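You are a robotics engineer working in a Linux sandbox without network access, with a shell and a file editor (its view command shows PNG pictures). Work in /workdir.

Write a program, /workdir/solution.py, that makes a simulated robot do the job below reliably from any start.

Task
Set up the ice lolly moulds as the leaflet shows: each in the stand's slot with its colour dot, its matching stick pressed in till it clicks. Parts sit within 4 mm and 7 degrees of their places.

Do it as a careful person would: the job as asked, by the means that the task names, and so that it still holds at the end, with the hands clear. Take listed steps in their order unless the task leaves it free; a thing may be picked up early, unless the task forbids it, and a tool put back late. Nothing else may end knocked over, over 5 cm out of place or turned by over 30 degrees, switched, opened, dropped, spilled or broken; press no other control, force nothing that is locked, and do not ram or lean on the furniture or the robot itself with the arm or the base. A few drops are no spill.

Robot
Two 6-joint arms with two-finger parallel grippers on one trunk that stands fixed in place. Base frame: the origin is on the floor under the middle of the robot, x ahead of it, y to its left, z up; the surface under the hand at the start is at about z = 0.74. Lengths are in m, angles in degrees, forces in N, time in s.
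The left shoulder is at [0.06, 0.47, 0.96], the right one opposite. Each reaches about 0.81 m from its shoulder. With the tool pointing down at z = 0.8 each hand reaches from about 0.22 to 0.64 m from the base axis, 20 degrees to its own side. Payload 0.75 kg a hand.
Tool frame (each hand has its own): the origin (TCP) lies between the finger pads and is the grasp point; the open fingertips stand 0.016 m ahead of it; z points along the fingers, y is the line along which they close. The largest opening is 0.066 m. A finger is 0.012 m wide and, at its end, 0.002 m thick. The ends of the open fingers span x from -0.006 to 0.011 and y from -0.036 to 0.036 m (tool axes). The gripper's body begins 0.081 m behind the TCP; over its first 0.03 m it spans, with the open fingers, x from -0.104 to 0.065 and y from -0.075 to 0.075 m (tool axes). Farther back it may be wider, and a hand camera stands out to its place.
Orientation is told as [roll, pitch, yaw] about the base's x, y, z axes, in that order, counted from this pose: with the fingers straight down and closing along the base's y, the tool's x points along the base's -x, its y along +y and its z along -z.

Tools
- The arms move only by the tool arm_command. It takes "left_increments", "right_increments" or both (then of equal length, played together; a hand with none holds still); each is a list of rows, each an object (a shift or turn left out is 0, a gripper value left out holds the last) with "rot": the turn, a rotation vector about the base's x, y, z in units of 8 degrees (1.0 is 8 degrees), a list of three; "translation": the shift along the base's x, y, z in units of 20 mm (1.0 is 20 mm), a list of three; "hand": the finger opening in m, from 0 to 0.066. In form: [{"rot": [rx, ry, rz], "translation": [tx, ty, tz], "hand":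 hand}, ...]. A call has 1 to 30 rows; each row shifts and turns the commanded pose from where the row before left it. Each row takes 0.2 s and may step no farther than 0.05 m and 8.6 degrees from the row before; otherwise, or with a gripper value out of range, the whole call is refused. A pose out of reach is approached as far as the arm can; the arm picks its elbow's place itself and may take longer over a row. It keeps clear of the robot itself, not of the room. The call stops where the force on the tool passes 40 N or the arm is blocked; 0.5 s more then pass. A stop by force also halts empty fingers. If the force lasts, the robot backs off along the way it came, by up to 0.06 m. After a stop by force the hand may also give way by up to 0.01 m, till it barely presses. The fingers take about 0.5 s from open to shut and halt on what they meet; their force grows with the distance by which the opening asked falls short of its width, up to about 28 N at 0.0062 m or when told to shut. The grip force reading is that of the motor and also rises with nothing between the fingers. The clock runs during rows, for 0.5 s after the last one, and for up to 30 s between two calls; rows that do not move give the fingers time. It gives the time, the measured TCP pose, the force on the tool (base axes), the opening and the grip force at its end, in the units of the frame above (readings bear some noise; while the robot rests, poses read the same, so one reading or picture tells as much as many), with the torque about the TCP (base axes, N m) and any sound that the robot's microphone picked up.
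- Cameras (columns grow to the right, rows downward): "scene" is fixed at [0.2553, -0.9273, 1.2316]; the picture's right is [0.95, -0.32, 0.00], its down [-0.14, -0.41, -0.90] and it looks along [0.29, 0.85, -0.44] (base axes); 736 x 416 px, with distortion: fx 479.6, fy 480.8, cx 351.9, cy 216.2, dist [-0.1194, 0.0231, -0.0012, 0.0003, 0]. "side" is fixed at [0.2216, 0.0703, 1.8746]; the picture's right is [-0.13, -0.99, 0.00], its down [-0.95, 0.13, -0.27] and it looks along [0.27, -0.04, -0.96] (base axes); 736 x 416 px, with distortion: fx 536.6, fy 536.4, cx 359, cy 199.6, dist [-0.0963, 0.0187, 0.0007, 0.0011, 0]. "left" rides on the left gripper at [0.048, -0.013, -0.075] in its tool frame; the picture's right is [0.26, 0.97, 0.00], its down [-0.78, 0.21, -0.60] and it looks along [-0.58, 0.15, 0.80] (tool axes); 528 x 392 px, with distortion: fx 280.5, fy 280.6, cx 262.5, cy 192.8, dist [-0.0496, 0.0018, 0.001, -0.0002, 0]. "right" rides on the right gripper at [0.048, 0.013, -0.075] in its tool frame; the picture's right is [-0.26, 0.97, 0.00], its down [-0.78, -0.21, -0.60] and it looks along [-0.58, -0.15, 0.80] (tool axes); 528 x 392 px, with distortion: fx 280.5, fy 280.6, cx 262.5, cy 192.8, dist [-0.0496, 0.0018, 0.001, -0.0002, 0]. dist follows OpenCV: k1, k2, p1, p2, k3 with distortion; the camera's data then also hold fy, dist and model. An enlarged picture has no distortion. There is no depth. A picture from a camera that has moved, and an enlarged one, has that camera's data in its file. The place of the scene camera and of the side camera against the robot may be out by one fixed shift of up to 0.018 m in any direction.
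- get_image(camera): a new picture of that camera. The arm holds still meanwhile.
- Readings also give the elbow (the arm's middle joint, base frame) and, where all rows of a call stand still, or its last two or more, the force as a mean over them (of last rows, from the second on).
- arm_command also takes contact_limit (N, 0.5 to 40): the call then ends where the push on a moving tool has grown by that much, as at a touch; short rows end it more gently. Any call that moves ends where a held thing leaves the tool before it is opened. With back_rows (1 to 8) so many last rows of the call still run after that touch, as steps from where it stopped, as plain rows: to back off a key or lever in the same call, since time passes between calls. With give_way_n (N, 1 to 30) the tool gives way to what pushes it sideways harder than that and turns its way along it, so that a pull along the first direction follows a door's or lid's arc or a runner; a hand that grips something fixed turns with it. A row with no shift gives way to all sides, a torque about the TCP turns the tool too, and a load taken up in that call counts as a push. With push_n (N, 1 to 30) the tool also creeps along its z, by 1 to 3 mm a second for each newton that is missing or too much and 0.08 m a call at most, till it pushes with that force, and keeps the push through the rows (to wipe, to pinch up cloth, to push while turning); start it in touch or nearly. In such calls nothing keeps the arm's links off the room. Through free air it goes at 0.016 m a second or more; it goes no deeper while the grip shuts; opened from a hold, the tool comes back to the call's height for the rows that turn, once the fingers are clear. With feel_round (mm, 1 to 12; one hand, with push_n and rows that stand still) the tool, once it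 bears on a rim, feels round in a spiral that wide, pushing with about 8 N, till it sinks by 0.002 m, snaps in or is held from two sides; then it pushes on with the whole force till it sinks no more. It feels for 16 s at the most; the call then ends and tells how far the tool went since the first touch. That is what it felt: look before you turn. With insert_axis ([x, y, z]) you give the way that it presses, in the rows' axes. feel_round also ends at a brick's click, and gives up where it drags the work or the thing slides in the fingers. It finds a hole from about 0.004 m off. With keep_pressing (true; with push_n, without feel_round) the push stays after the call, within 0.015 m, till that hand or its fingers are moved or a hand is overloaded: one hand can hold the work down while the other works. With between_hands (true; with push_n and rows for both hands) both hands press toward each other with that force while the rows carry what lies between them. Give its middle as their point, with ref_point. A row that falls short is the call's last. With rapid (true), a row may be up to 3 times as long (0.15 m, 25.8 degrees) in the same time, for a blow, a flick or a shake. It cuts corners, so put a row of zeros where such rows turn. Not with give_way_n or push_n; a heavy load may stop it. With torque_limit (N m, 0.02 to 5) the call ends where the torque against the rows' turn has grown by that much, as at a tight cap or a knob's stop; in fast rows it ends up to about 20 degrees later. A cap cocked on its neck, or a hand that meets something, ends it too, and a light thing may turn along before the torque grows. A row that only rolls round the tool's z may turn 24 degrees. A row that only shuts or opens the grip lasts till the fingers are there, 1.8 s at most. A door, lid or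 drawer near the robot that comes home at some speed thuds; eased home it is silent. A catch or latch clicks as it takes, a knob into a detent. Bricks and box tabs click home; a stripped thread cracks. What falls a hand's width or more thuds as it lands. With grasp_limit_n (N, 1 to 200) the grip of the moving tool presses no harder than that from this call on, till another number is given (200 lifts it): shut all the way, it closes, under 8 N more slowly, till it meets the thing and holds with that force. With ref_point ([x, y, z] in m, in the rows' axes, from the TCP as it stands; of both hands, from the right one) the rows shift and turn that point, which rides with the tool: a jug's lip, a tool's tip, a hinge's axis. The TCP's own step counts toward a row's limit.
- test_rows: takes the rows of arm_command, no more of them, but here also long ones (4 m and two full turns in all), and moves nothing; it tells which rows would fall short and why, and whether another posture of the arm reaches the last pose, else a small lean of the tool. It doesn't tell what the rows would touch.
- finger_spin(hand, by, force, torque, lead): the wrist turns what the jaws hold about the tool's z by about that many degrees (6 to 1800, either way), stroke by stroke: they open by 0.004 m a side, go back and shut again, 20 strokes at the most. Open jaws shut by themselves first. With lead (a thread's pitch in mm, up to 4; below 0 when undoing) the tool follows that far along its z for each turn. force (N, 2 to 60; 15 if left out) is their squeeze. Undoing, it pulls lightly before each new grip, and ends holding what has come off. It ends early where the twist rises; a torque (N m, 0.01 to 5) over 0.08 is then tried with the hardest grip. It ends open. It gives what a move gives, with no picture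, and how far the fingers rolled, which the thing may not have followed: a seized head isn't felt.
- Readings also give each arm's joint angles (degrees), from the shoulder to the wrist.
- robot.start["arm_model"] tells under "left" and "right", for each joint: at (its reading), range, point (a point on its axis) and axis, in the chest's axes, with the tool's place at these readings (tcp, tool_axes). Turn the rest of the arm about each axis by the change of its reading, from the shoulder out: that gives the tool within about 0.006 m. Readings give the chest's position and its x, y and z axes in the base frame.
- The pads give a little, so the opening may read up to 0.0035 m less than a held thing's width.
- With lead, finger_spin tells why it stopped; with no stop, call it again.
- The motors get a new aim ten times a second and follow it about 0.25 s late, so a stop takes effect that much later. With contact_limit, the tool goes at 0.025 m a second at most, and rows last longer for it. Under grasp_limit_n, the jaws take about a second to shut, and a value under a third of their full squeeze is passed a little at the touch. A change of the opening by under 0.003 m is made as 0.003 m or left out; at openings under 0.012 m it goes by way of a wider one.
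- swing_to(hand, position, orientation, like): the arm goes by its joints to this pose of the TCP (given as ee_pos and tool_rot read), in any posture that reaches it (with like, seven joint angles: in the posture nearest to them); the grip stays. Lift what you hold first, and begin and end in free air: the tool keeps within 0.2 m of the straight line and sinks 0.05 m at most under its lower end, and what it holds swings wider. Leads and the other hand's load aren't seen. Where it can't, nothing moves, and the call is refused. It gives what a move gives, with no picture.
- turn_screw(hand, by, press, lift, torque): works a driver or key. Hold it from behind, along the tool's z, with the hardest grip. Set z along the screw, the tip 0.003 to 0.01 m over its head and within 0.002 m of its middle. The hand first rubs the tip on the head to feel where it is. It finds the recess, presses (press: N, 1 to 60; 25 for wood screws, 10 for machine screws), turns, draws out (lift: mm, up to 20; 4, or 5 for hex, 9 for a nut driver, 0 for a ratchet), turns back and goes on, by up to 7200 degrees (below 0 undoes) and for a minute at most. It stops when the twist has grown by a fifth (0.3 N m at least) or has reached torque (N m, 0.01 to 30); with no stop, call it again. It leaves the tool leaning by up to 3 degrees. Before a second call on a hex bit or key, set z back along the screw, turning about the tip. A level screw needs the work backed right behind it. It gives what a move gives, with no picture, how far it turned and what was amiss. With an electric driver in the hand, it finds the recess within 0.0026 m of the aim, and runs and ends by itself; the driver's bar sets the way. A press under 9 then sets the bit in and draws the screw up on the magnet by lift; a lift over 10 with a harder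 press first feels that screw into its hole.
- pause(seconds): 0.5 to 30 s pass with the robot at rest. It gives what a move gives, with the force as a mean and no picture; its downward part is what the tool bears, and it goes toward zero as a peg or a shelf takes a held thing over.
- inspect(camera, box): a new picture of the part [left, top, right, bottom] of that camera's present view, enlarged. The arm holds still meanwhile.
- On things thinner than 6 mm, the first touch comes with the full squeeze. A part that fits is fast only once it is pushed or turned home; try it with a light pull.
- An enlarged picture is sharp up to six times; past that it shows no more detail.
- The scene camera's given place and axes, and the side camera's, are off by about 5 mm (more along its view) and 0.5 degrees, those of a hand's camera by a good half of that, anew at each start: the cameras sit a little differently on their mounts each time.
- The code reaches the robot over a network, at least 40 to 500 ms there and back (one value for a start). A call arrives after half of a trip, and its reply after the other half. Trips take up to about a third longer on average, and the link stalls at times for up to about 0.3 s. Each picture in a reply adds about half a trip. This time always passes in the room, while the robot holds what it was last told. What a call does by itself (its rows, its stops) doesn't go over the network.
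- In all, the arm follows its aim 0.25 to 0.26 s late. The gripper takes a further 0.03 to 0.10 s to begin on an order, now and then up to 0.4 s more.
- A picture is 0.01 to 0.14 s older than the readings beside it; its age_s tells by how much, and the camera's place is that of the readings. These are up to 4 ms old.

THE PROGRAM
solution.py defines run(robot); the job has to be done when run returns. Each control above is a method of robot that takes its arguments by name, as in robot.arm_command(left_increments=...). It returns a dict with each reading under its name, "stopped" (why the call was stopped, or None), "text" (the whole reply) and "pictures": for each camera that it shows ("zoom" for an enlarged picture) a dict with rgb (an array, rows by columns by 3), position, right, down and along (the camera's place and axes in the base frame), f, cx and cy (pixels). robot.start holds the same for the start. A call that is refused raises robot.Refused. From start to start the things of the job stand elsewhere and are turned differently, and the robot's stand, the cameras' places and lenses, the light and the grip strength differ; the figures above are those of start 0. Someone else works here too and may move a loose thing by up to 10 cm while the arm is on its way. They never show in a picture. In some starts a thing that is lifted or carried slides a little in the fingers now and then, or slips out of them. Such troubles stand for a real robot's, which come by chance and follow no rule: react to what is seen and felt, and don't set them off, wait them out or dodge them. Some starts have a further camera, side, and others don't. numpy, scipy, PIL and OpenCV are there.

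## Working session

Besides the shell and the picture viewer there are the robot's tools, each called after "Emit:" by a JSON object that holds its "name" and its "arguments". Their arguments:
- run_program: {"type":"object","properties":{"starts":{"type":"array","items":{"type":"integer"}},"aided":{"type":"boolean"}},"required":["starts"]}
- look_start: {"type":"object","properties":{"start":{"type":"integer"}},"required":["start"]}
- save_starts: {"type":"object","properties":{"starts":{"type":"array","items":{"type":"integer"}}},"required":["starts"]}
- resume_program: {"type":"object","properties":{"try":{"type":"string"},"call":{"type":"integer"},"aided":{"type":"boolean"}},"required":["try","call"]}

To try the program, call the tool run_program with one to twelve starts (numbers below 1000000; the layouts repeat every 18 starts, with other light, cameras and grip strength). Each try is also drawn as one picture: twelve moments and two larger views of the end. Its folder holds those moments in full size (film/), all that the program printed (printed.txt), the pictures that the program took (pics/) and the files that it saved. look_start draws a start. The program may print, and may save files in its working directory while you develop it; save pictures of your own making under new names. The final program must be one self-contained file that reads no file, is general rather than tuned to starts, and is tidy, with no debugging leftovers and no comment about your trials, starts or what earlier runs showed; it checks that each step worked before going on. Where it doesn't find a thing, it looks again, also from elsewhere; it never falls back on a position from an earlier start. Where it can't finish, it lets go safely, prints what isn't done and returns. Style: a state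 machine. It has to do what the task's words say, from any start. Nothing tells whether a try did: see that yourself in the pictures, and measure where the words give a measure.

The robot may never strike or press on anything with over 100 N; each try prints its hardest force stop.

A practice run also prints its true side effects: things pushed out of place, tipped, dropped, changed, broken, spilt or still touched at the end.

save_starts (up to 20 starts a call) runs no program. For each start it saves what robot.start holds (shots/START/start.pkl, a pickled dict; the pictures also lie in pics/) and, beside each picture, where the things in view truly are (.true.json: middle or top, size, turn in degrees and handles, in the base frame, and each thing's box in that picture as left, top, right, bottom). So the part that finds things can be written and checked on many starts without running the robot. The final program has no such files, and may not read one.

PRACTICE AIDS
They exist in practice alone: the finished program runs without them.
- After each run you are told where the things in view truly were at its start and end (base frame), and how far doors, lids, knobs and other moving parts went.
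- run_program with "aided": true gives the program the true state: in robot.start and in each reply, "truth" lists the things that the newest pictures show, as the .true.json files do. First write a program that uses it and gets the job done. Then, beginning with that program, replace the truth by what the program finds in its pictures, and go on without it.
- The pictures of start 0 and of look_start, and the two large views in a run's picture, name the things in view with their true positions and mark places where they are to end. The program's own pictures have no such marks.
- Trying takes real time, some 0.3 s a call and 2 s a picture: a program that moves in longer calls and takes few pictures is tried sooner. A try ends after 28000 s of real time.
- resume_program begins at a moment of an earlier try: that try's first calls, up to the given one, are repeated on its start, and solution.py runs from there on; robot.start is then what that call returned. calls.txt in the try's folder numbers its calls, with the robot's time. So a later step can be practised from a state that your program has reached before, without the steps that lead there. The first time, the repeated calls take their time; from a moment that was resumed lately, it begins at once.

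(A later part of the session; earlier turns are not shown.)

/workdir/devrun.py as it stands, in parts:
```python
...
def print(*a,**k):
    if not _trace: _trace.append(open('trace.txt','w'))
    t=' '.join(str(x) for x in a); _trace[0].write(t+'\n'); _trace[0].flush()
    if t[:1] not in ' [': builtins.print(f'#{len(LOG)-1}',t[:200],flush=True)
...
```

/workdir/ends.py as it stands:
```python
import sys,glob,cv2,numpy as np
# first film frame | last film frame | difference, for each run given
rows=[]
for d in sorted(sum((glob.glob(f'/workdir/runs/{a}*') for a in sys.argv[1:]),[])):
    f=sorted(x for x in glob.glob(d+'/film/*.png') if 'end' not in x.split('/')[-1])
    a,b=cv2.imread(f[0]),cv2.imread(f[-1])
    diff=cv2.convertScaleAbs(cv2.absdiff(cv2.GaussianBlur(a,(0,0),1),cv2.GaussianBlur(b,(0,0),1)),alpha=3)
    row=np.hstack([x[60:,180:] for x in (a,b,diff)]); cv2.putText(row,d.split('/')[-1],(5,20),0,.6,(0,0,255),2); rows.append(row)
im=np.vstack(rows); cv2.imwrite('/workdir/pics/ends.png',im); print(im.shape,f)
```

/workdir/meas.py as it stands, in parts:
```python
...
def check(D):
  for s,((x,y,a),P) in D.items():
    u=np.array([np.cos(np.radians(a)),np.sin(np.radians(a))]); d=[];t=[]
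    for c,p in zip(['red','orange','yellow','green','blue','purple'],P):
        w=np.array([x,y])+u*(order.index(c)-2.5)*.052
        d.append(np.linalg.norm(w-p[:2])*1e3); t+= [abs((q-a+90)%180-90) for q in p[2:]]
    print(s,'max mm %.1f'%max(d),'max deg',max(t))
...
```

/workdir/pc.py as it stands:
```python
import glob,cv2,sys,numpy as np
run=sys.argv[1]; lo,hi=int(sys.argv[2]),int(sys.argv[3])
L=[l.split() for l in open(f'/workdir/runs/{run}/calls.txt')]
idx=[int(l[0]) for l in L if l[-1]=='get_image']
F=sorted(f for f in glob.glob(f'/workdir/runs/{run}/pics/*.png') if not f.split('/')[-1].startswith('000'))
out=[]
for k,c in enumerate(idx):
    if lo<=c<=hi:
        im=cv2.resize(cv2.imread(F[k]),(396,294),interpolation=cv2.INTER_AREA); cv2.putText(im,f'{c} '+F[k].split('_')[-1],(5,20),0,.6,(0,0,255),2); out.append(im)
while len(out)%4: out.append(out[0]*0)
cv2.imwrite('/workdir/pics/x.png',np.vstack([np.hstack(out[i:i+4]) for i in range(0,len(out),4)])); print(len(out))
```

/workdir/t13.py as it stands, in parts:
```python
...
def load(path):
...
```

Emit:
{"name": "run_program", "arguments": {"starts": [232,233,234,235,236,237,238,239]}}

```text
start 232: the program ran to its end; ended at 1286 s after 625 calls; force stops 0; side effects: none; picture: runs/041_start232/film.png
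truly, at the start (base frame, m): lolly stand middle [0.483, -0.042, 0.762], turned -90.0 degrees; red lolly mould middle [0.549, 0.184, 0.785], turned -55.0 degrees; orange lolly mould middle [0.413, 0.175, 0.777], turned 156.0 degrees; yellow lolly mould middle [0.303, 0.157, 0.777], turned 111.0 degrees; green lolly mould middle [0.378, 0.378, 0.777], turned -99.0 degrees; blue lolly mould middle [0.492, 0.255, 0.785], turned 97.0 degrees; purple lolly mould middle [0.716, 0.344, 0.777], turned -150.0 degrees; red lolly stick middle [0.68, -0.459, 0.76], turned 12.0 degrees; orange lolly stick middle [0.377, -0.157, 0.76], turned 167.0 degrees; yellow lolly stick middle [0.677, -0.352, 0.76], turned -36.0 degrees; green lolly stick middle [0.491, -0.5, 0.76], turned 160.0 degrees; blue lolly stick middle [0.398, -0.427, 0.76], turned -152.0 degrees; purple lolly stick middle [0.415, -0.313, 0.759], turned 14.0 degrees; square white board middle [0.545, 0.25, 0.744], turned -90.0 degrees; grey drainer middle [0.545, -0.35, 0.771], turned -90.0 degrees
truly, at the end (base frame, m): lolly stand middle [0.483, -0.042, 0.762], turned -90.0 degrees; red lolly mould middle [0.482, 0.036, 0.784], turned -89.0 degrees; orange lolly mould middle [0.484, -0.173, 0.784], turned 90.0 degrees; yellow lolly mould middle [0.484, -0.068, 0.784], turned 90.0 degrees; green lolly mould middle [0.483, 0.088, 0.784], turned -90.0 degrees; blue lolly mould middle [0.483, -0.016, 0.784], turned 90.0 degrees; purple lolly mould middle [0.483, -0.12, 0.784], turned 90.0 degrees; red lolly stick middle [0.482, 0.036, 0.817], turned 90.0 degrees; orange lolly stick middle [0.484, -0.173, 0.817], turned 89.0 degrees; yellow lolly stick middle [0.484, -0.068, 0.817], turned -90.0 degrees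; green lolly stick middle [0.483, 0.088, 0.817], turned -89.0 degrees; blue lolly stick middle [0.483, -0.016, 0.817], turned -90.0 degrees; purple lolly stick middle [0.483, -0.12, 0.817], turned -90.0 degrees; grey drainer middle [0.545, -0.35, 0.771], turned -90.0 degrees; white cake box right side middle [0.368, 0.599, 0.741], turned to -0.0 degrees (shut 90.0, open 0.0); white cake box right front ear middle [0.261, 0.6, 0.741], turned to -0.0 degrees (shut 90.0, open 0.0)
truly, parts that move: white cake box right lid wing turns from 90 (shut) to 0 (open) degrees: 0 at the start, 0 to 0 on the way, 0 at the end; white cake box right back ear turns from 90 (shut) to 0 (open) degrees: 0 at the start, 0 to 0 on the way, 0 at the end; white cake box right side turns from 90 (shut) to 0 (open) degrees: -0 at the start, -0 to -0 on the way, -0 at the end; white cake box right front ear turns from 90 (shut) to 0 (open) degrees: -0 at the start, -0 to -0 on the way, -0 at the end
All six moulds and sticks are in place.

start 233: the program ran to its end; ended at 987 s after 558 calls; force stops 0; side effects: none; picture: runs/041_start233/film.png
truly, at the start (base frame, m): lolly stand middle [0.502, 0.105, 0.762], turned -96.0 degrees; red lolly mould middle [0.378, 0.306, 0.777], turned 180.0 degrees; orange lolly mould middle [0.462, 0.326, 0.785], turned -123.0 degrees; yellow lolly mould middle [0.511, 0.469, 0.785], turned 67.0 degrees; green lolly mould middle [0.666, 0.554, 0.777], turned 48.0 degrees; blue lolly mould middle [0.651, 0.353, 0.785], turned -81.0 degrees; purple lolly mould middle [0.309, 0.38, 0.777], turned 66.0 degrees; red lolly stick middle [0.41, -0.257, 0.768], turned -10.0 degrees; orange lolly stick middle [0.602, -0.193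, 0.768], turned 102.0 degrees; yellow lolly stick middle [0.486, -0.334, 0.76], turned -177.0 degrees; green lolly stick middle [0.368, -0.145, 0.76], turned 87.0 degrees; blue lolly stick middle [0.397, 0.006, 0.76], turned -91.0 degrees; purple lolly stick middle [0.593, 0.053, 0.76], turned -1.0 degrees; grey drainer middle [0.51, -0.195, 0.771], turned -89.0 degrees
truly, at the end (base frame, m): lolly stand middle [0.502, 0.105, 0.762], turned -96.0 degrees; red lolly mould middle [0.51, 0.183, 0.784], turned 84.0 degrees; orange lolly mould middle [0.488, -0.024, 0.784], turned -96.0 degrees; yellow lolly mould middle [0.498, 0.08, 0.784], turned -96.0 degrees; green lolly mould middle [0.515, 0.234, 0.784], turned 84.0 degrees; blue lolly mould middle [0.505, 0.131, 0.784], turned -96.0 degrees; purple lolly mould middle [0.494, 0.027, 0.784], turned 84.0 degrees; red lolly stick middle [0.51, 0.183, 0.817], turned -96.0 degrees; orange lolly stick middle [0.488, -0.024, 0.817], turned -97.0 degrees; yellow lolly stick middle [0.498, 0.08, 0.817], turned 84.0 degrees; green lolly stick middle [0.515, 0.234, 0.817], turned -96.0 degrees; blue lolly stick middle [0.505, 0.131, 0.817], turned 84.0 degrees; purple lolly stick middle [0.494, 0.027, 0.817], turned 84.0 degrees; folded orange t-shirt middle [0.473, -0.47, 0.771], turned -88.0 degrees; folded grey t-shirt middle [0.483, -0.465, 0.75], turned -91.0 degrees; square white board middle [0.545, 0.4, 0.744], turned -90.0 degrees
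truly, parts that move: white cake box right lid wing turns from 90 (shut) to 0 (open) degrees: 0 at the start, 0 to 0 on the way, 0 at the end; white cake box right back ear turns from 90 (shut) to 0 (open) degrees: 0 at the start, 0 to 0 on the way, 0 at the end
All six moulds and sticks are in place.

start 234: the program ran to its end; ended at 1227 s after 648 calls; force stops 0; side effects: none; picture: runs/041_start234/film.png
truly, at the start (base frame, m): lolly stand middle [0.493, -0.052, 0.762], turned -91.0 degrees; red lolly mould middle [0.463, 0.357, 0.785], turned -90.0 degrees; orange lolly mould middle [0.474, 0.241, 0.785], turned -135.0 degrees; yellow lolly mould middle [0.549, 0.421, 0.777], turned -172.0 degrees; green lolly mould middle [0.701, 0.262, 0.754], turned 180.0 degrees; blue lolly mould middle [0.29, 0.108, 0.777], turned 174.0 degrees; purple lolly mould middle [0.565, 0.305, 0.785], turned 1.0 degrees; red lolly stick middle [0.398, -0.21, 0.76], turned -54.0 degrees; orange lolly stick middle [0.679, -0.333, 0.759], turned 162.0 degrees; yellow lolly stick middle [0.44, -0.354, 0.768], turned 1.0 degrees; green lolly stick middle [0.681, -0.425, 0.759], turned -148.0 degrees; blue lolly stick middle [0.398, -0.445, 0.759], turned 22.0 degrees; purple lolly stick middle [0.58, -0.202, 0.76], turned 37.0 degrees; square white board middle [0.545, 0.25, 0.744], turned -90.0 degrees; grey drainer middle [0.539, -0.353, 0.771], turned -91.0 degrees
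truly, at the end (base frame, m): lolly stand middle [0.493, -0.052, 0.762], turned -91.0 degrees; red lolly mould middle [0.493, 0.027, 0.784], turned -91.0 degrees; orange lolly mould middle [0.492, -0.181, 0.784], turned -91.0 degrees; yellow lolly mould middle [0.494, -0.077, 0.784], turned 89.0 degrees; green lolly mould middle [0.494, 0.078, 0.784], turned 90.0 degrees; blue lolly mould middle [0.493, -0.027, 0.784], turned -91.0 degrees; purple lolly mould middle [0.493, -0.13, 0.784], turned -91.0 degrees; red lolly stick middle [0.493, 0.027, 0.817], turned -91.0 degrees; orange lolly stick middle [0.492, -0.181, 0.817], turned 89.0 degrees; yellow lolly stick middle [0.494, -0.077, 0.817], turned 89.0 degrees; green lolly stick middle [0.494, 0.078, 0.817], turned -91.0 degrees; blue lolly stick middle [0.493, -0.027, 0.817], turned -90.0 degrees; purple lolly stick middle [0.493, -0.13, 0.817], turned 88.0 degrees; grey drainer middle [0.539, -0.353, 0.771], turned -91.0 degrees; white cake box right side middle [0.368, 0.599, 0.741], turned to -0.0 degrees (shut 90.0, open 0.0); white cake box right front ear middle [0.261, 0.599, 0.741], turned to -0.0 degrees (shut 90.0, open 0.0)
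truly, parts that move: white cake box right lid wing turns from 90 (shut) to 0 (open) degrees: 0 at the start, 0 to 0 on the way, 0 at the end; white cake box right back ear turns from 90 (shut) to 0 (open) degrees: 0 at the start, 0 to 0 on the way, 0 at the end; white cake box right side turns from 90 (shut) to 0 (open) degrees: -0 at the start, -0 to -0 on the way, -0 at the end; white cake box right front ear turns from 90 (shut) to 0 (open) degrees: -0 at the start, -0 to -0 on the way, -0 at the end
All six moulds and sticks are in place.

start 235: the program ran to its end; ended at 1186 s after 589 calls; force stops 0; side effects: none; picture: runs/041_start235/film.png
truly, at the start (base frame, m): lolly stand middle [0.482, 0.05, 0.762], turned -92.0 degrees; red lolly mould middle [0.579, 0.437, 0.785], turned -39.0 degrees; orange lolly mould middle [0.447, 0.343, 0.785], turned 60.0 degrees; yellow lolly mould middle [0.596, 0.264, 0.785], turned -24.0 degrees; green lolly mould middle [0.628, 0.544, 0.777], turned -109.0 degrees; blue lolly mould middle [0.373, 0.202, 0.777], turned -138.0 degrees; purple lolly mould middle [0.744, 0.35, 0.777], turned 133.0 degrees; red lolly stick middle [0.422, -0.175, 0.768], turned 83.0 degrees; orange lolly stick middle [0.386, -0.267, 0.759], turned 14.0 degrees; yellow lolly stick middle [0.668, -0.257, 0.759], turned 149.0 degrees; green lolly stick middle [0.628, -0.377, 0.76], turned -97.0 degrees; blue lolly stick middle [0.499, -0.396, 0.768], turned -86.0 degrees; purple lolly stick middle [0.604, -0.117, 0.764], turned 34.0 degrees; square white board middle [0.533, 0.352, 0.744], turned -87.0 degrees; grey drainer middle [0.526, -0.251, 0.771], turned -88.0 degrees
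truly, at the end (base frame, m): lolly stand middle [0.481, 0.05, 0.762], turned -92.0 degrees; red lolly mould middle [0.484, 0.127, 0.784], turned -92.0 degrees; orange lolly mould middle [0.478, -0.081, 0.784], turned 88.0 degrees; yellow lolly mould middle [0.481, 0.024, 0.784], turned -92.0 degrees; green lolly mould middle [0.485, 0.179, 0.784], turned -91.0 degrees; blue lolly mould middle [0.482, 0.075, 0.784], turned 88.0 degrees; purple lolly mould middle [0.479, -0.029, 0.784], turned 88.0 degrees; red lolly stick middle [0.484, 0.127, 0.817], turned -91.0 degrees; orange lolly stick middle [0.478, -0.081, 0.817], turned -91.0 degrees; yellow lolly stick middle [0.481, 0.024, 0.817], turned 88.0 degrees; green lolly stick middle [0.485, 0.179, 0.817], turned 89.0 degrees; blue lolly stick middle [0.482, 0.075, 0.817], turned 88.0 degrees; purple lolly stick middle [0.479, -0.029, 0.817], turned -92.0 degrees; folded orange t-shirt middle [0.505, -0.525, 0.771], turned -89.0 degrees; folded grey t-shirt middle [0.515, -0.521, 0.75], turned -91.0 degrees; square white board middle [0.533, 0.352, 0.744], turned -87.0 degrees
truly, parts that move: white cake box right side turns from 90 (shut) to 0 (open) degrees: -0 at the start, -0 to -0 on the way, -0 at the end; white cake box right front ear turns from 90 (shut) to 0 (open) degrees: -0 at the start, -0 to -0 on the way, -0 at the end; white cake box right lid wing turns from 90 (shut) to 0 (open) degrees: 0 at the start, 0 to 0 on the way, 0 at the end; white cake box right back ear turns from 90 (shut) to 0 (open) degrees: 0 at the start, 0 to 0 on the way, 0 at the end
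All six moulds and sticks are in place.

start 236: the program ran to its end; ended at 908 s after 542 calls; force stops 0; side effects: none; picture: runs/041_start236/film.png
truly, at the start (base frame, m): lolly stand middle [0.495, 0.05, 0.762], turned -90.0 degrees; red lolly mould middle [0.514, 0.304, 0.785], turned 66.0 degrees; orange lolly mould middle [0.307, 0.369, 0.777], turned -68.0 degrees; yellow lolly mould middle [0.596, 0.325, 0.785], turned 51.0 degrees; green lolly mould middle [0.635, 0.406, 0.785], turned 151.0 degrees; blue lolly mould middle [0.567, 0.546, 0.777], turned 99.0 degrees; purple lolly mould middle [0.568, 0.203, 0.777], turned -4.0 degrees; red lolly stick middle [0.688, -0.285, 0.76], turned -75.0 degrees; orange lolly stick middle [0.407, -0.284, 0.76], turned 139.0 degrees; yellow lolly stick middle [0.663, -0.383, 0.759], turned 168.0 degrees; green lolly stick middle [0.414, -0.196, 0.759], turned 0.0 degrees; blue lolly stick middle [0.628, -0.111, 0.759], turned -49.0 degrees; purple lolly stick middle [0.537, -0.389, 0.76], turned 171.0 degrees; grey drainer middle [0.542, -0.252, 0.771], turned -94.0 degrees; square white board middle [0.545, 0.35, 0.744], turned -90.0 degrees
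truly, at the end (base frame, m): lolly stand middle [0.495, 0.05, 0.762], turned -90.0 degrees; red lolly mould middle [0.496, 0.128, 0.784], turned -90.0 degrees; orange lolly mould middle [0.494, -0.081, 0.784], turned -90.0 degrees; yellow lolly mould middle [0.496, 0.023, 0.784], turned -90.0 degrees; green lolly mould middle [0.495, 0.179, 0.784], turned 90.0 degrees; blue lolly mould middle [0.495, 0.075, 0.784], turned -90.0 degrees; purple lolly mould middle [0.496, -0.028, 0.784], turned -90.0 degrees; red lolly stick middle [0.496, 0.128, 0.817], turned 89.0 degrees; orange lolly stick middle [0.494, -0.081, 0.817], turned -90.0 degrees; yellow lolly stick middle [0.496, 0.023, 0.817], turned -91.0 degrees; green lolly stick middle [0.495, 0.179, 0.817], turned -90.0 degrees; blue lolly stick middle [0.495, 0.075, 0.817], turned -89.0 degrees; purple lolly stick middle [0.496, -0.028, 0.817], turned 90.0 degrees; folded orange t-shirt middle [0.484, -0.523, 0.771], turned -92.0 degrees; folded grey t-shirt middle [0.494, -0.523, 0.75], turned -95.0 degrees; square white board middle [0.545, 0.35, 0.744], turned -90.0 degrees
truly, parts that move: white cake box right side turns from 90 (shut) to 0 (open) degrees: -0 at the start, -0 to -0 on the way, -0 at the end; white cake box right front ear turns from 90 (shut) to 0 (open) degrees: -0 at the start, -0 to -0 on the way, -0 at the end; white cake box right lid wing turns from 90 (shut) to 0 (open) degrees: 0 at the start, 0 to 0 on the way, 0 at the end; white cake box right back ear turns from 90 (shut) to 0 (open) degrees: 0 at the start, 0 to 0 on the way, 0 at the end
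All six moulds and sticks are in place.

start 237: the program ran to its end; ended at 1142 s after 659 calls; force stops 0; side effects: none; picture: runs/041_start237/film.png
truly, at the start (base frame, m): lolly stand middle [0.495, 0.05, 0.762], turned -90.0 degrees; red lolly mould middle [0.438, 0.535, 0.777], turned 100.0 degrees; orange lolly mould middle [0.371, 0.342, 0.754], turned -162.0 degrees; yellow lolly mould middle [0.623, 0.359, 0.785], turned 107.0 degrees; green lolly mould middle [0.576, 0.211, 0.777], turned 105.0 degrees; blue lolly mould middle [0.688, 0.5, 0.777], turned -170.0 degrees; purple lolly mould middle [0.382, 0.259, 0.754], turned 172.0 degrees; red lolly stick middle [0.439, -0.188, 0.768], turned -110.0 degrees; orange lolly stick middle [0.438, -0.389, 0.758], turned 91.0 degrees; yellow lolly stick middle [0.578, -0.048, 0.767], turned -3.0 degrees; green lolly stick middle [0.652, -0.276, 0.768], turned -149.0 degrees; blue lolly stick middle [0.459, -0.258, 0.768], turned 31.0 degrees; purple lolly stick middle [0.521, -0.358, 0.803], turned -29.0 degrees; grey drainer middle [0.545, -0.25, 0.771], turned -90.0 degrees; square white board middle [0.545, 0.35, 0.744], turned -90.0 degrees; lolly leaflet middle [0.791, 0.073, 0.873], turned -89.0 degrees
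truly, at the end (base frame, m): lolly stand middle [0.495, 0.051, 0.762], turned -90.0 degrees; red lolly mould middle [0.495, 0.128, 0.784], turned 90.0 degrees; orange lolly mould middle [0.495, -0.079, 0.784], turned 90.0 degrees; yellow lolly mould middle [0.495, 0.024, 0.784], turned 90.0 degrees; green lolly mould middle [0.497, 0.181, 0.784], turned 90.0 degrees; blue lolly mould middle [0.495, 0.077, 0.784], turned 90.0 degrees; purple lolly mould middle [0.496, -0.027, 0.784], turned 90.0 degrees; red lolly stick middle [0.495, 0.128, 0.817], turned -90.0 degrees; orange lolly stick middle [0.495, -0.079, 0.817], turned 89.0 degrees; yellow lolly stick middle [0.495, 0.024, 0.817], turned -90.0 degrees; green lolly stick middle [0.497, 0.181, 0.817], turned 90.0 degrees; blue lolly stick middle [0.495, 0.077, 0.817], turned -89.0 degrees; purple lolly stick middle [0.496, -0.027, 0.817], turned 90.0 degrees; folded orange t-shirt middle [0.505, -0.524, 0.771], turned -89.0 degrees; folded grey t-shirt middle [0.515, -0.52, 0.75], turned -91.0 degrees; square white board middle [0.545, 0.35, 0.744], turned -90.0 degrees
truly, parts that move: white cake box right side turns from 90 (shut) to 0 (open) degrees: -0 at the start, -0 to -0 on the way, -0 at the end; white cake box right front ear turns from 90 (shut) to 0 (open) degrees: -0 at the start, -0 to -0 on the way, -0 at the end; white cake box right back ear turns from 90 (shut) to 0 (open) degrees: 0 at the start, 0 to 0 on the way, 0 at the end; white cake box right lid wing turns from 90 (shut) to 0 (open) degrees: 0 at the start, 0 to 0 on the way, 0 at the end
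All six moulds and sticks are in place.

start 238: the program ran to its end; ended at 1496 s after 759 calls; force stops 0; side effects: none; picture: runs/041_start238/film.png
truly, at the start (base frame, m): lolly stand middle [0.495, -0.05, 0.762], turned -90.0 degrees; red lolly mould middle [0.689, 0.254, 0.754], turned -27.0 degrees; orange lolly mould middle [0.593, 0.41, 0.777], turned 156.0 degrees; yellow lolly mould middle [0.555, 0.176, 0.785], turned -144.0 degrees; green lolly mould middle [0.545, 0.416, 0.762], turned -20.0 degrees; blue lolly mould middle [0.368, 0.158, 0.754], turned -159.0 degrees; purple lolly mould middle [0.372, 0.327, 0.754], turned -39.0 degrees; red lolly stick middle [0.399, -0.175, 0.76], turned -61.0 degrees; orange lolly stick middle [0.614, -0.128, 0.76], turned -9.0 degrees; yellow lolly stick middle [0.402, -0.273, 0.76], turned 127.0 degrees; green lolly stick middle [0.465, -0.503, 0.76], turned 155.0 degrees; blue lolly stick middle [0.618, -0.395, 0.768], turned -165.0 degrees; purple lolly stick middle [0.674, -0.339, 0.759], turned -165.0 degrees; grey drainer middle [0.545, -0.35, 0.771], turned -90.0 degrees; square white board middle [0.529, 0.247, 0.744], turned -91.0 degrees
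truly, at the end (base frame, m): lolly stand middle [0.498, -0.05, 0.762], turned -90.0 degrees; red lolly mould middle [0.498, 0.028, 0.784], turned 90.0 degrees; orange lolly mould middle [0.499, -0.18, 0.784], turned 90.0 degrees; yellow lolly mould middle [0.498, -0.076, 0.784], turned -89.0 degrees; green lolly mould middle [0.496, 0.079, 0.784], turned -90.0 degrees; blue lolly mould middle [0.498, -0.024, 0.784], turned 90.0 degrees; purple lolly mould middle [0.499, -0.128, 0.784], turned 90.0 degrees; red lolly stick middle [0.498, 0.028, 0.817], turned -90.0 degrees; orange lolly stick middle [0.499, -0.18, 0.817], turned 89.0 degrees; yellow lolly stick middle [0.498, -0.076, 0.817], turned -89.0 degrees; green lolly stick middle [0.496, 0.079, 0.817], turned -89.0 degrees; blue lolly stick middle [0.498, -0.024, 0.817], turned -90.0 degrees; purple lolly stick middle [0.499, -0.128, 0.817], turned 90.0 degrees; grey drainer middle [0.545, -0.35, 0.771], turned -90.0 degrees; white cake box right side middle [0.368, 0.599, 0.741], turned to -0.0 degrees (shut 90.0, open 0.0); white cake box right front ear middle [0.261, 0.599, 0.741], turned to -0.0 degrees (shut 90.0, open 0.0)
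truly, parts that move: white cake box right lid wing turns from 90 (shut) to 0 (open) degrees: 0 at the start, 0 to 0 on the way, 0 at the end; white cake box right back ear turns from 90 (shut) to 0 (open) degrees: 0 at the start, 0 to 0 on the way, 0 at the end; white cake box right side turns from 90 (shut) to 0 (open) degrees: -0 at the start, -0 to -0 on the way, -0 at the end; white cake box right front ear turns from 90 (shut) to 0 (open) degrees: -0 at the start, -0 to -0 on the way, -0 at the end
All six moulds and sticks are in place.

start 239: the program ran to its end; ended at 946 s after 564 calls; force stops 0; side effects: none; picture: runs/041_start239/film.png
truly, at the start (base frame, m): lolly stand middle [0.456, -0.053, 0.762], turned -82.0 degrees; red lolly mould middle [0.58, 0.189, 0.785], turned 25.0 degrees; orange lolly mould middle [0.618, 0.103, 0.777], turned -73.0 degrees; yellow lolly mould middle [0.452, 0.173, 0.785], turned 93.0 degrees; green lolly mould middle [0.33, 0.158, 0.777], turned -126.0 degrees; blue lolly mould middle [0.312, 0.304, 0.777], turned -148.0 degrees; purple lolly mould middle [0.446, 0.446, 0.777], turned 72.0 degrees; red lolly stick middle [0.687, -0.335, 0.76], turned -70.0 degrees; orange lolly stick middle [0.555, -0.028, 0.76], turned 37.0 degrees; yellow lolly stick middle [0.44, -0.496, 0.76], turned 140.0 degrees; green lolly stick middle [0.402, -0.356, 0.76], turned -158.0 degrees; blue lolly stick middle [0.498, -0.362, 0.804], turned -91.0 degrees; purple lolly stick middle [0.677, -0.466, 0.76], turned 19.0 degrees; grey drainer middle [0.546, -0.363, 0.771], turned -91.0 degrees
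truly, at the end (base frame, m): lolly stand middle [0.456, -0.053, 0.762], turned -82.0 degrees; red lolly mould middle [0.446, 0.024, 0.784], turned -82.0 degrees; orange lolly mould middle [0.474, -0.182, 0.784], turned -82.0 degrees; yellow lolly mould middle [0.459, -0.079, 0.784], turned 97.0 degrees; green lolly mould middle [0.439, 0.076, 0.784], turned -83.0 degrees; blue lolly mould middle [0.453, -0.027, 0.784], turned -82.0 degrees; purple lolly mould middle [0.467, -0.13, 0.784], turned 98.0 degrees; red lolly stick middle [0.446, 0.024, 0.817], turned 98.0 degrees; orange lolly stick middle [0.474, -0.182, 0.817], turned 98.0 degrees; yellow lolly stick middle [0.459, -0.079, 0.817], turned -83.0 degrees; green lolly stick middle [0.439, 0.076, 0.817], turned -83.0 degrees; blue lolly stick middle [0.453, -0.027, 0.817], turned -82.0 degrees; purple lolly stick middle [0.467, -0.13, 0.817], turned -82.0 degrees; grey drainer middle [0.55, -0.363, 0.771], turned -89.0 degrees; white cake box right side middle [0.368, 0.599, 0.741], turned to -0.0 degrees (shut 90.0, open 0.0); white cake box right front ear middle [0.261, 0.599, 0.741], turned to -0.0 degrees (shut 90.0, open 0.0)
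truly, parts that move: white cake box right lid wing turns from 90 (shut) to 0 (open) degrees: 0 at the start, 0 to 0 on the way, 0 at the end; white cake box right back ear turns from 90 (shut) to 0 (open) degrees: 0 at the start, 0 to 0 on the way, 0 at the end; white cake box right side turns from 90 (shut) to 0 (open) degrees: -0 at the start, -0 to -0 on the way, -0 at the end; white cake box right front ear turns from 90 (shut) to 0 (open) degrees: -0 at the start, -0 to -0 on the way, -0 at the end
All six moulds and sticks are in place.
```

```bash
cd /workdir && python - <<'EOF'
from meas import check
check({232:((.483,-.042,-90),[(.482,.036,-89,90),(.484,-.173,90,89),(.484,-.068,90,-90),(.483,.088,-90,-89),(.483,-.016,90,-90),(.483,-.12,90,-90)]),
233:((.502,.105,-96),[(.51,.183,84,-96),(.488,-.024,-96,-97),(.498,.08,-96,84),(.515,.234,84,-96),(.505,.131,-96,84),(.494,.027,84,84)]),
234:((.493,-.052,-91),[(.493,.027,-91,-91),(.492,-.181,-91,89),(.494,-.077,89,89),(.494,.078,90,-91),(.493,-.027,-91,-90),(.493,-.13,-91,88)]),
235:((.481,.05,-92),[(.484,.127,-92,-91),(.478,-.081,88,-91),(.481,.024,-92,88),(.485,.179,-91,89),(.482,.075,88,88),(.479,-.029,88,-92)]),
236:((.495,.05,-90),[(.496,.128,-90,89),(.494,-.081,-90,-90),(.496,.023,-90,-91),(.495,.179,90,-90),(.495,.075,-90,-89),(.496,-.028,-90,90)]),
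237:((.495,.051,-90),[(.495,.128,90,-90),(.495,-.079,90,89),(.495,.024,90,-90),(.497,.181,90,90),(.495,.077,90,-89),(.496,-.027,90,90)]),
238:((.498,-.05,-90),[(.498,.028,90,-90),(.499,-.18,90,89),(.498,-.076,-89,-89),(.496,.079,-90,-89),(.498,-.024,90,-90),(.499,-.128,90,90)]),
239:((.456,-.053,-82),[(.446,.024,-82,98),(.474,-.182,-82,98),(.459,-.079,97,-83),(.439,.076,-83,-83),(.453,-.027,-82,-82),(.467,-.13,98,-82)])})
EOF
python ends.py 041 >/dev/null 2>&1; python pc.py 040_start230 345 375; sed -n 346,360p runs/040_start230/calls.txt | tr '\n' ';'; cat t39.py | head -30
```

```text
232 max mm 1.4 max deg 1
233 max mm 1.5 max deg 1
234 max mm 1.8 max deg 1
235 max mm 1.9 max deg 1
236 max mm 1.4 max deg 1
237 max mm 2.0 max deg 1
238 max mm 2.2 max deg 1
239 max mm 1.1 max deg 1
12
346 561.5 s arm_command;347 561.6 s get_image;348 563.7 s arm_command;349 563.8 s get_image;350 565.3 s arm_command;351 566.6 s arm_command;352 568.0 s arm_command;353 569.4 s arm_command;354 570.6 s arm_command;355 572.8 s arm_command;356 574.3 s pause;357 575.1 s swing_to;358 576.3 s arm_command;359 578.3 s arm_command;360 582.2 s arm_command;from off import *
# untouched parts that jump: distance to both tools at the time
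for run in sys.argv[1:]:
  for d in sorted(glob.glob(f'/workdir/runs/{run}*')):
    LOG,C=pickle.load(open(d+'/log.pkl','rb')); last={}; tools=[]
    for i,(n,k,r) in enumerate(LOG):
        tools.append([r[h+'_ee_pos'] for h in HANDS] if 'left_ee_pos' in r else tools[-1])
        for t in r.get('truth',[]):
            if 'centre' not in t: continue
            c=np.array(t['centre']); 
            if t['name'] in last:
                j,c0=last[t['name']]; near=np.linalg.norm(np.array(tools[j:i+1])-c0,axis=-1).min()
                if np.linalg.norm(c-c0)>.006 and (near>.075 or 'lolly m' not in t['name'] and 'lolly sti' not in t['name']): print(d[-11:],j,i,t['name'],((c-c0)*1e3).round(),f'near {near*1e3:.0f}')
            last[t['name']]=(i,c)
```

View /workdir/pics/ends.png

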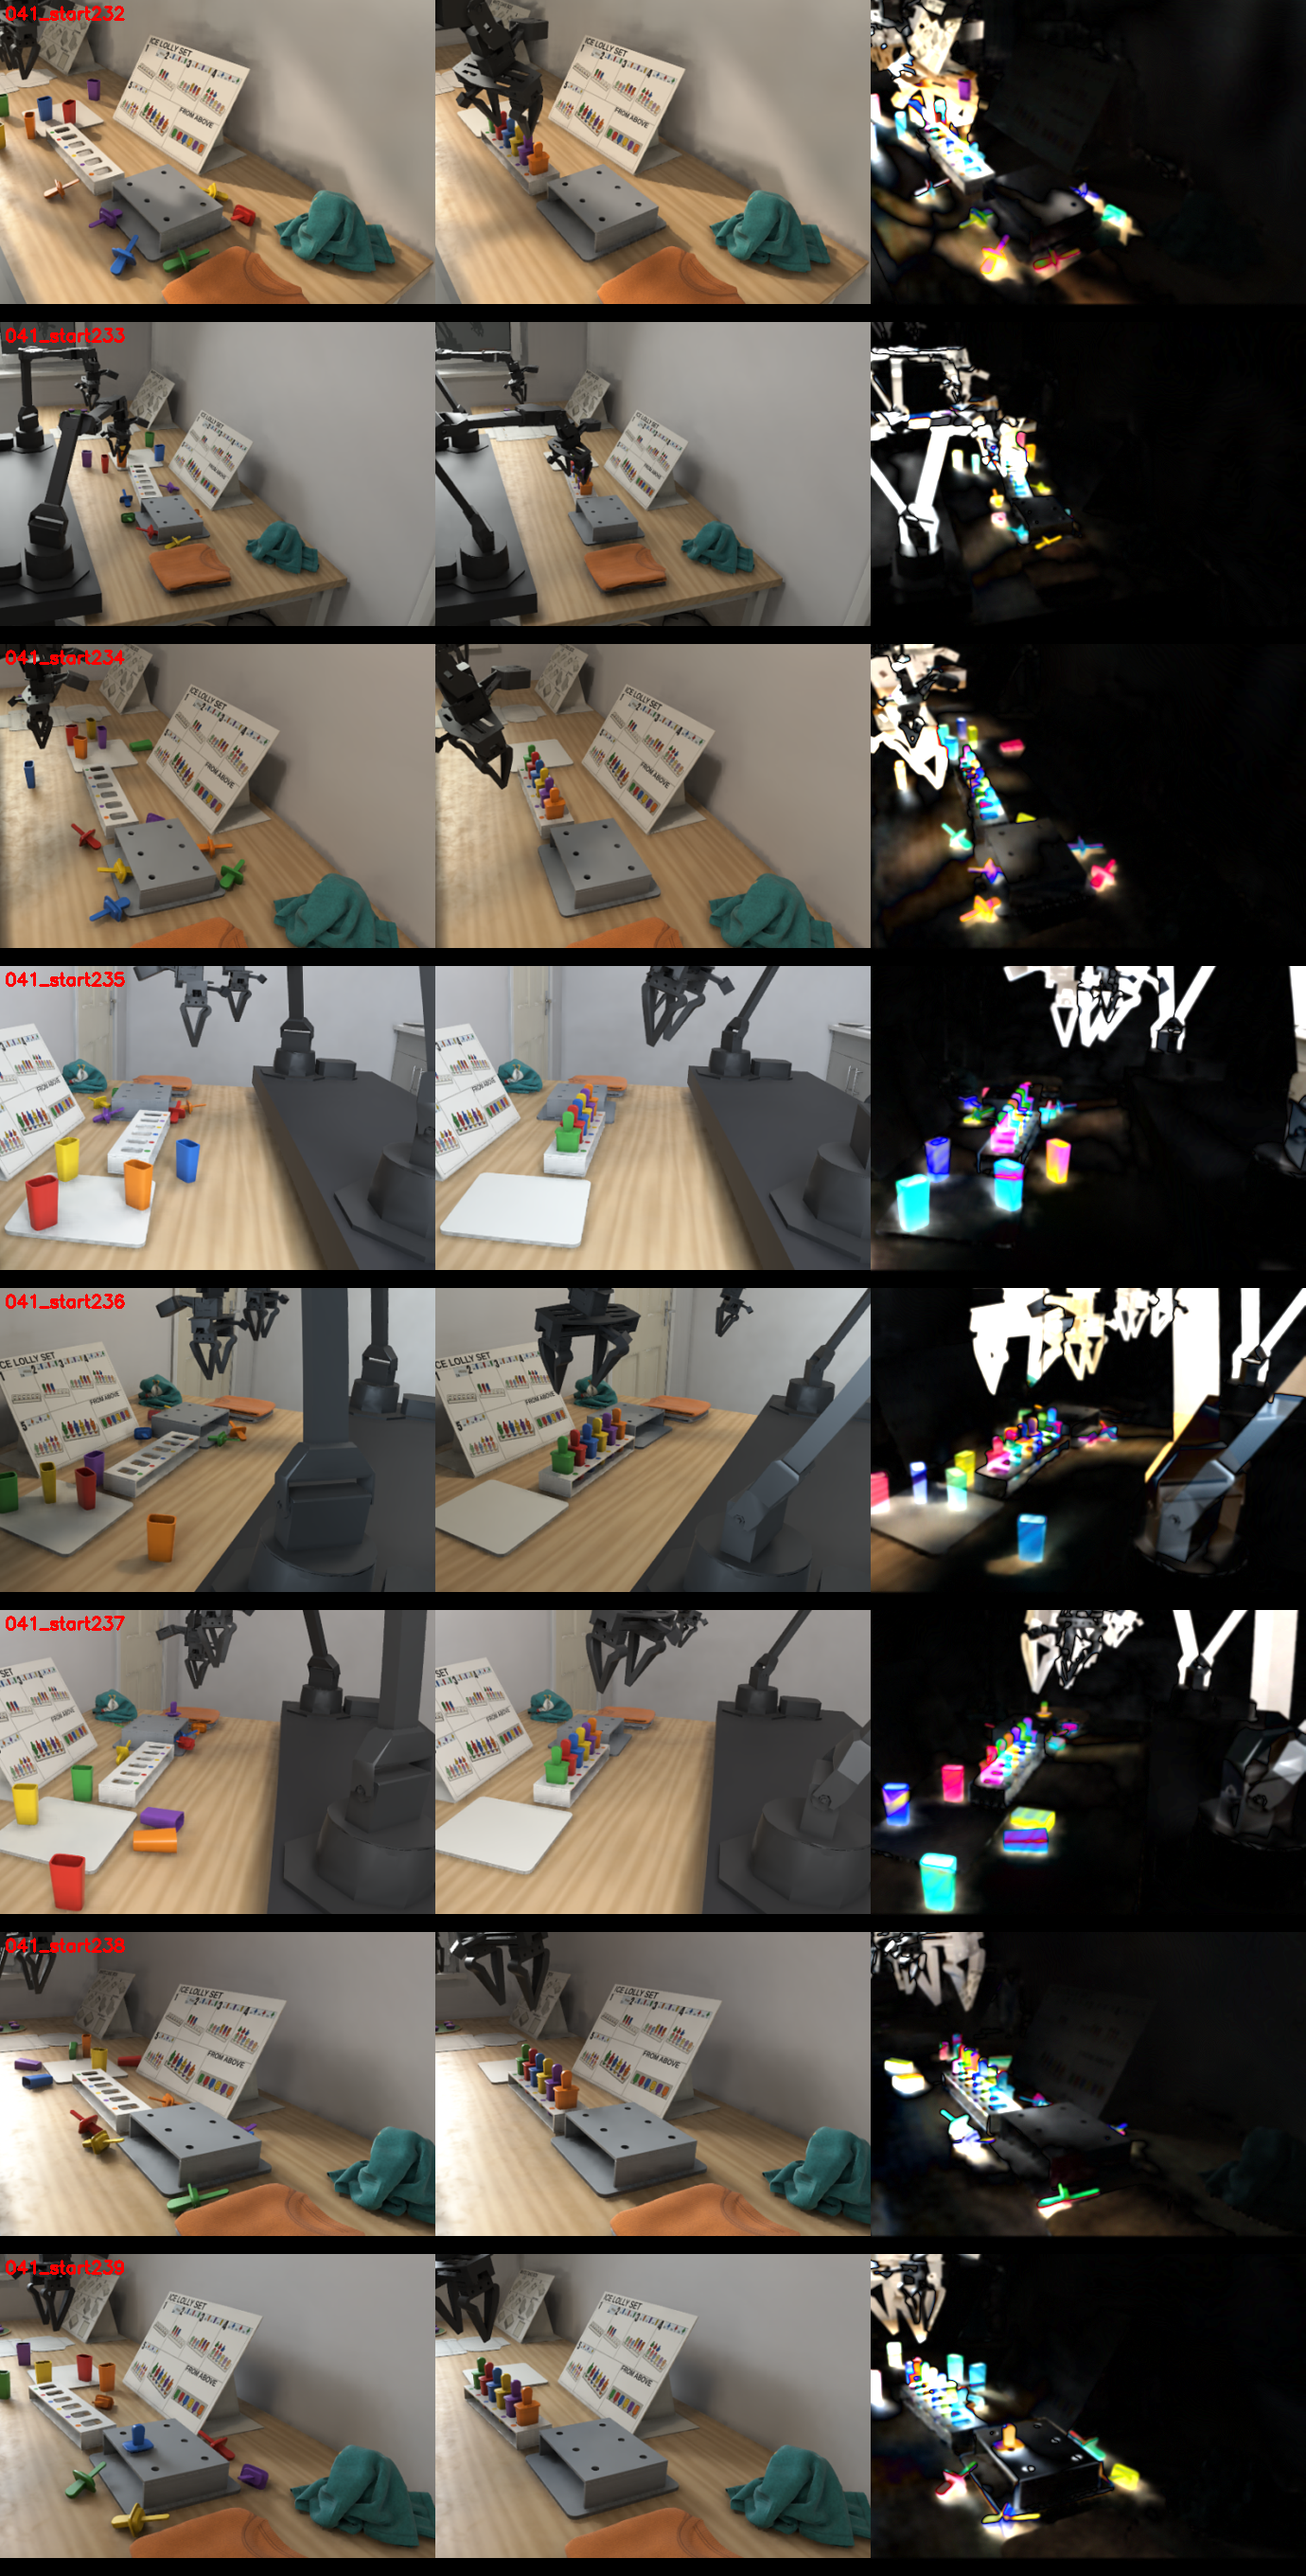

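View /workdir/pics/x.png

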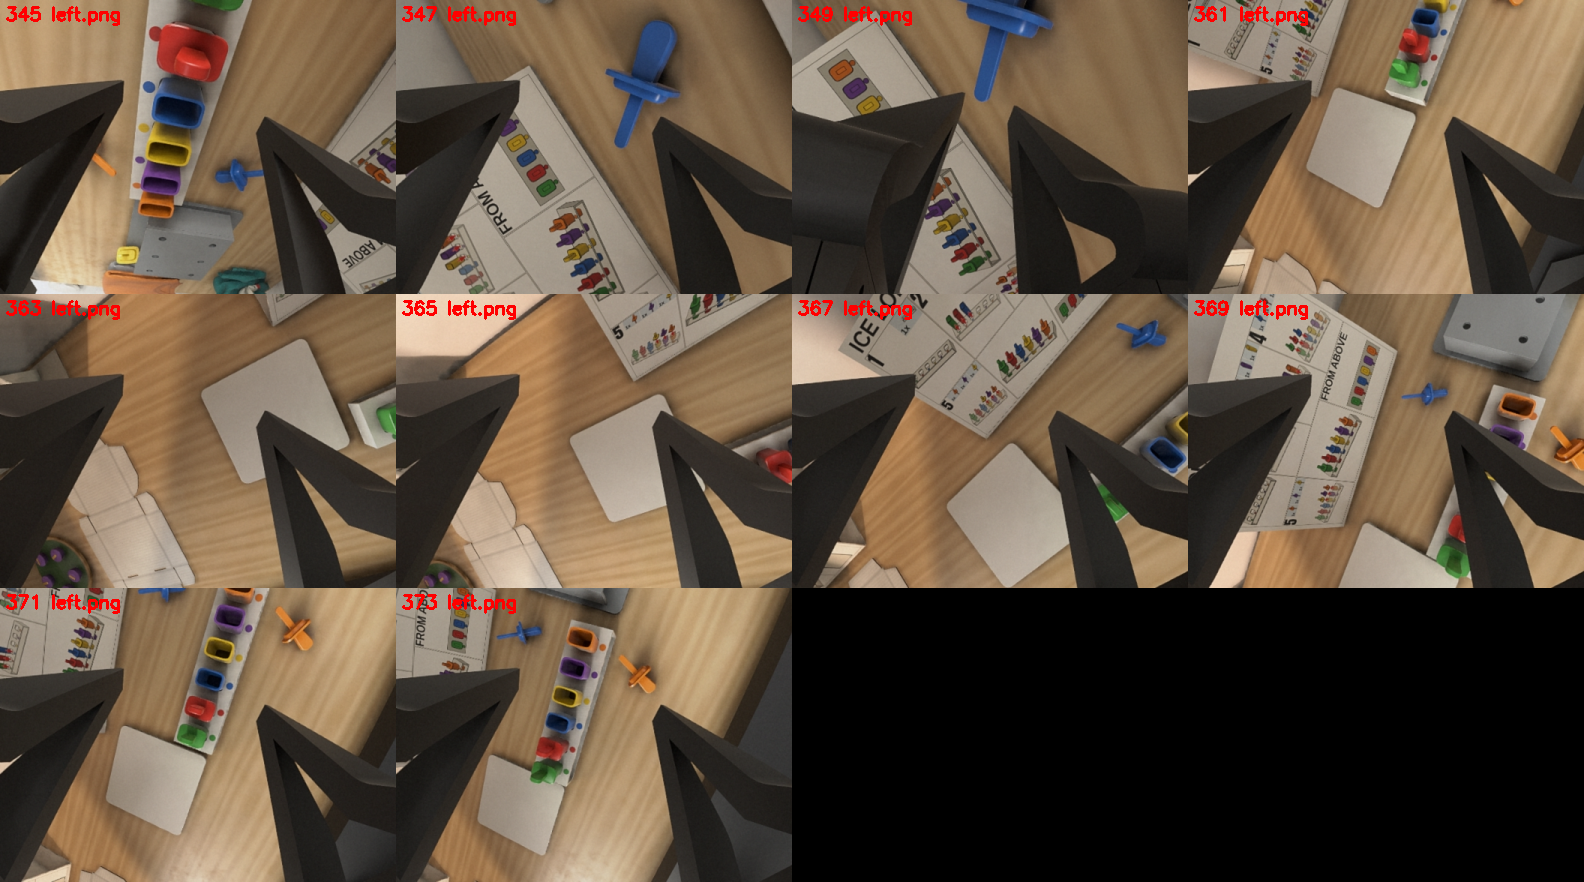

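```bash
cd /workdir && python - <<'EOF'
import pickle
LOG,C=pickle.load(open('runs/037_start210/log.pkl','rb'))
for n,k,r in LOG:
    t=[t for t in r.get('truth',[]) if 'drainer' in t['name']]
    if t: print({k:v for k,v in t[0].items() if k!='box'}); break
EOF
python pc.py 040_start228 262 280 && cp pics/x.png pics/a.png; python pc.py 040_start228 555 573 && cp pics/x.png pics/b.png; python pc.py 040_start231 404 420 && cp pics/x.png pics/c.png; python -c "
import cv2,numpy as np
cv2.imwrite('pics/x.png',np.vstack([cv2.imread(f'pics/{n}.png') for n in 'abc']))"; md5sum solution.py runs/041_start239/solution.py; grep -n -i -E "open\(|pickle|truth|imwrite|\bstart [0-9]|trial|debug" solution.py
```

```text
{'name': 'grey drainer', 'centre': [0.589, -0.3, 0.771], 'size': [0.22, 0.22, 0.062], 'yaw': -89.0, 'tilt': 0, 'foot_top_z': [0.74, 0.802]}
8
8
8
3adba61ae834d866a021ede736304c60  solution.py
3adba61ae834d866a021ede736304c60  runs/041_start239/solution.py
```

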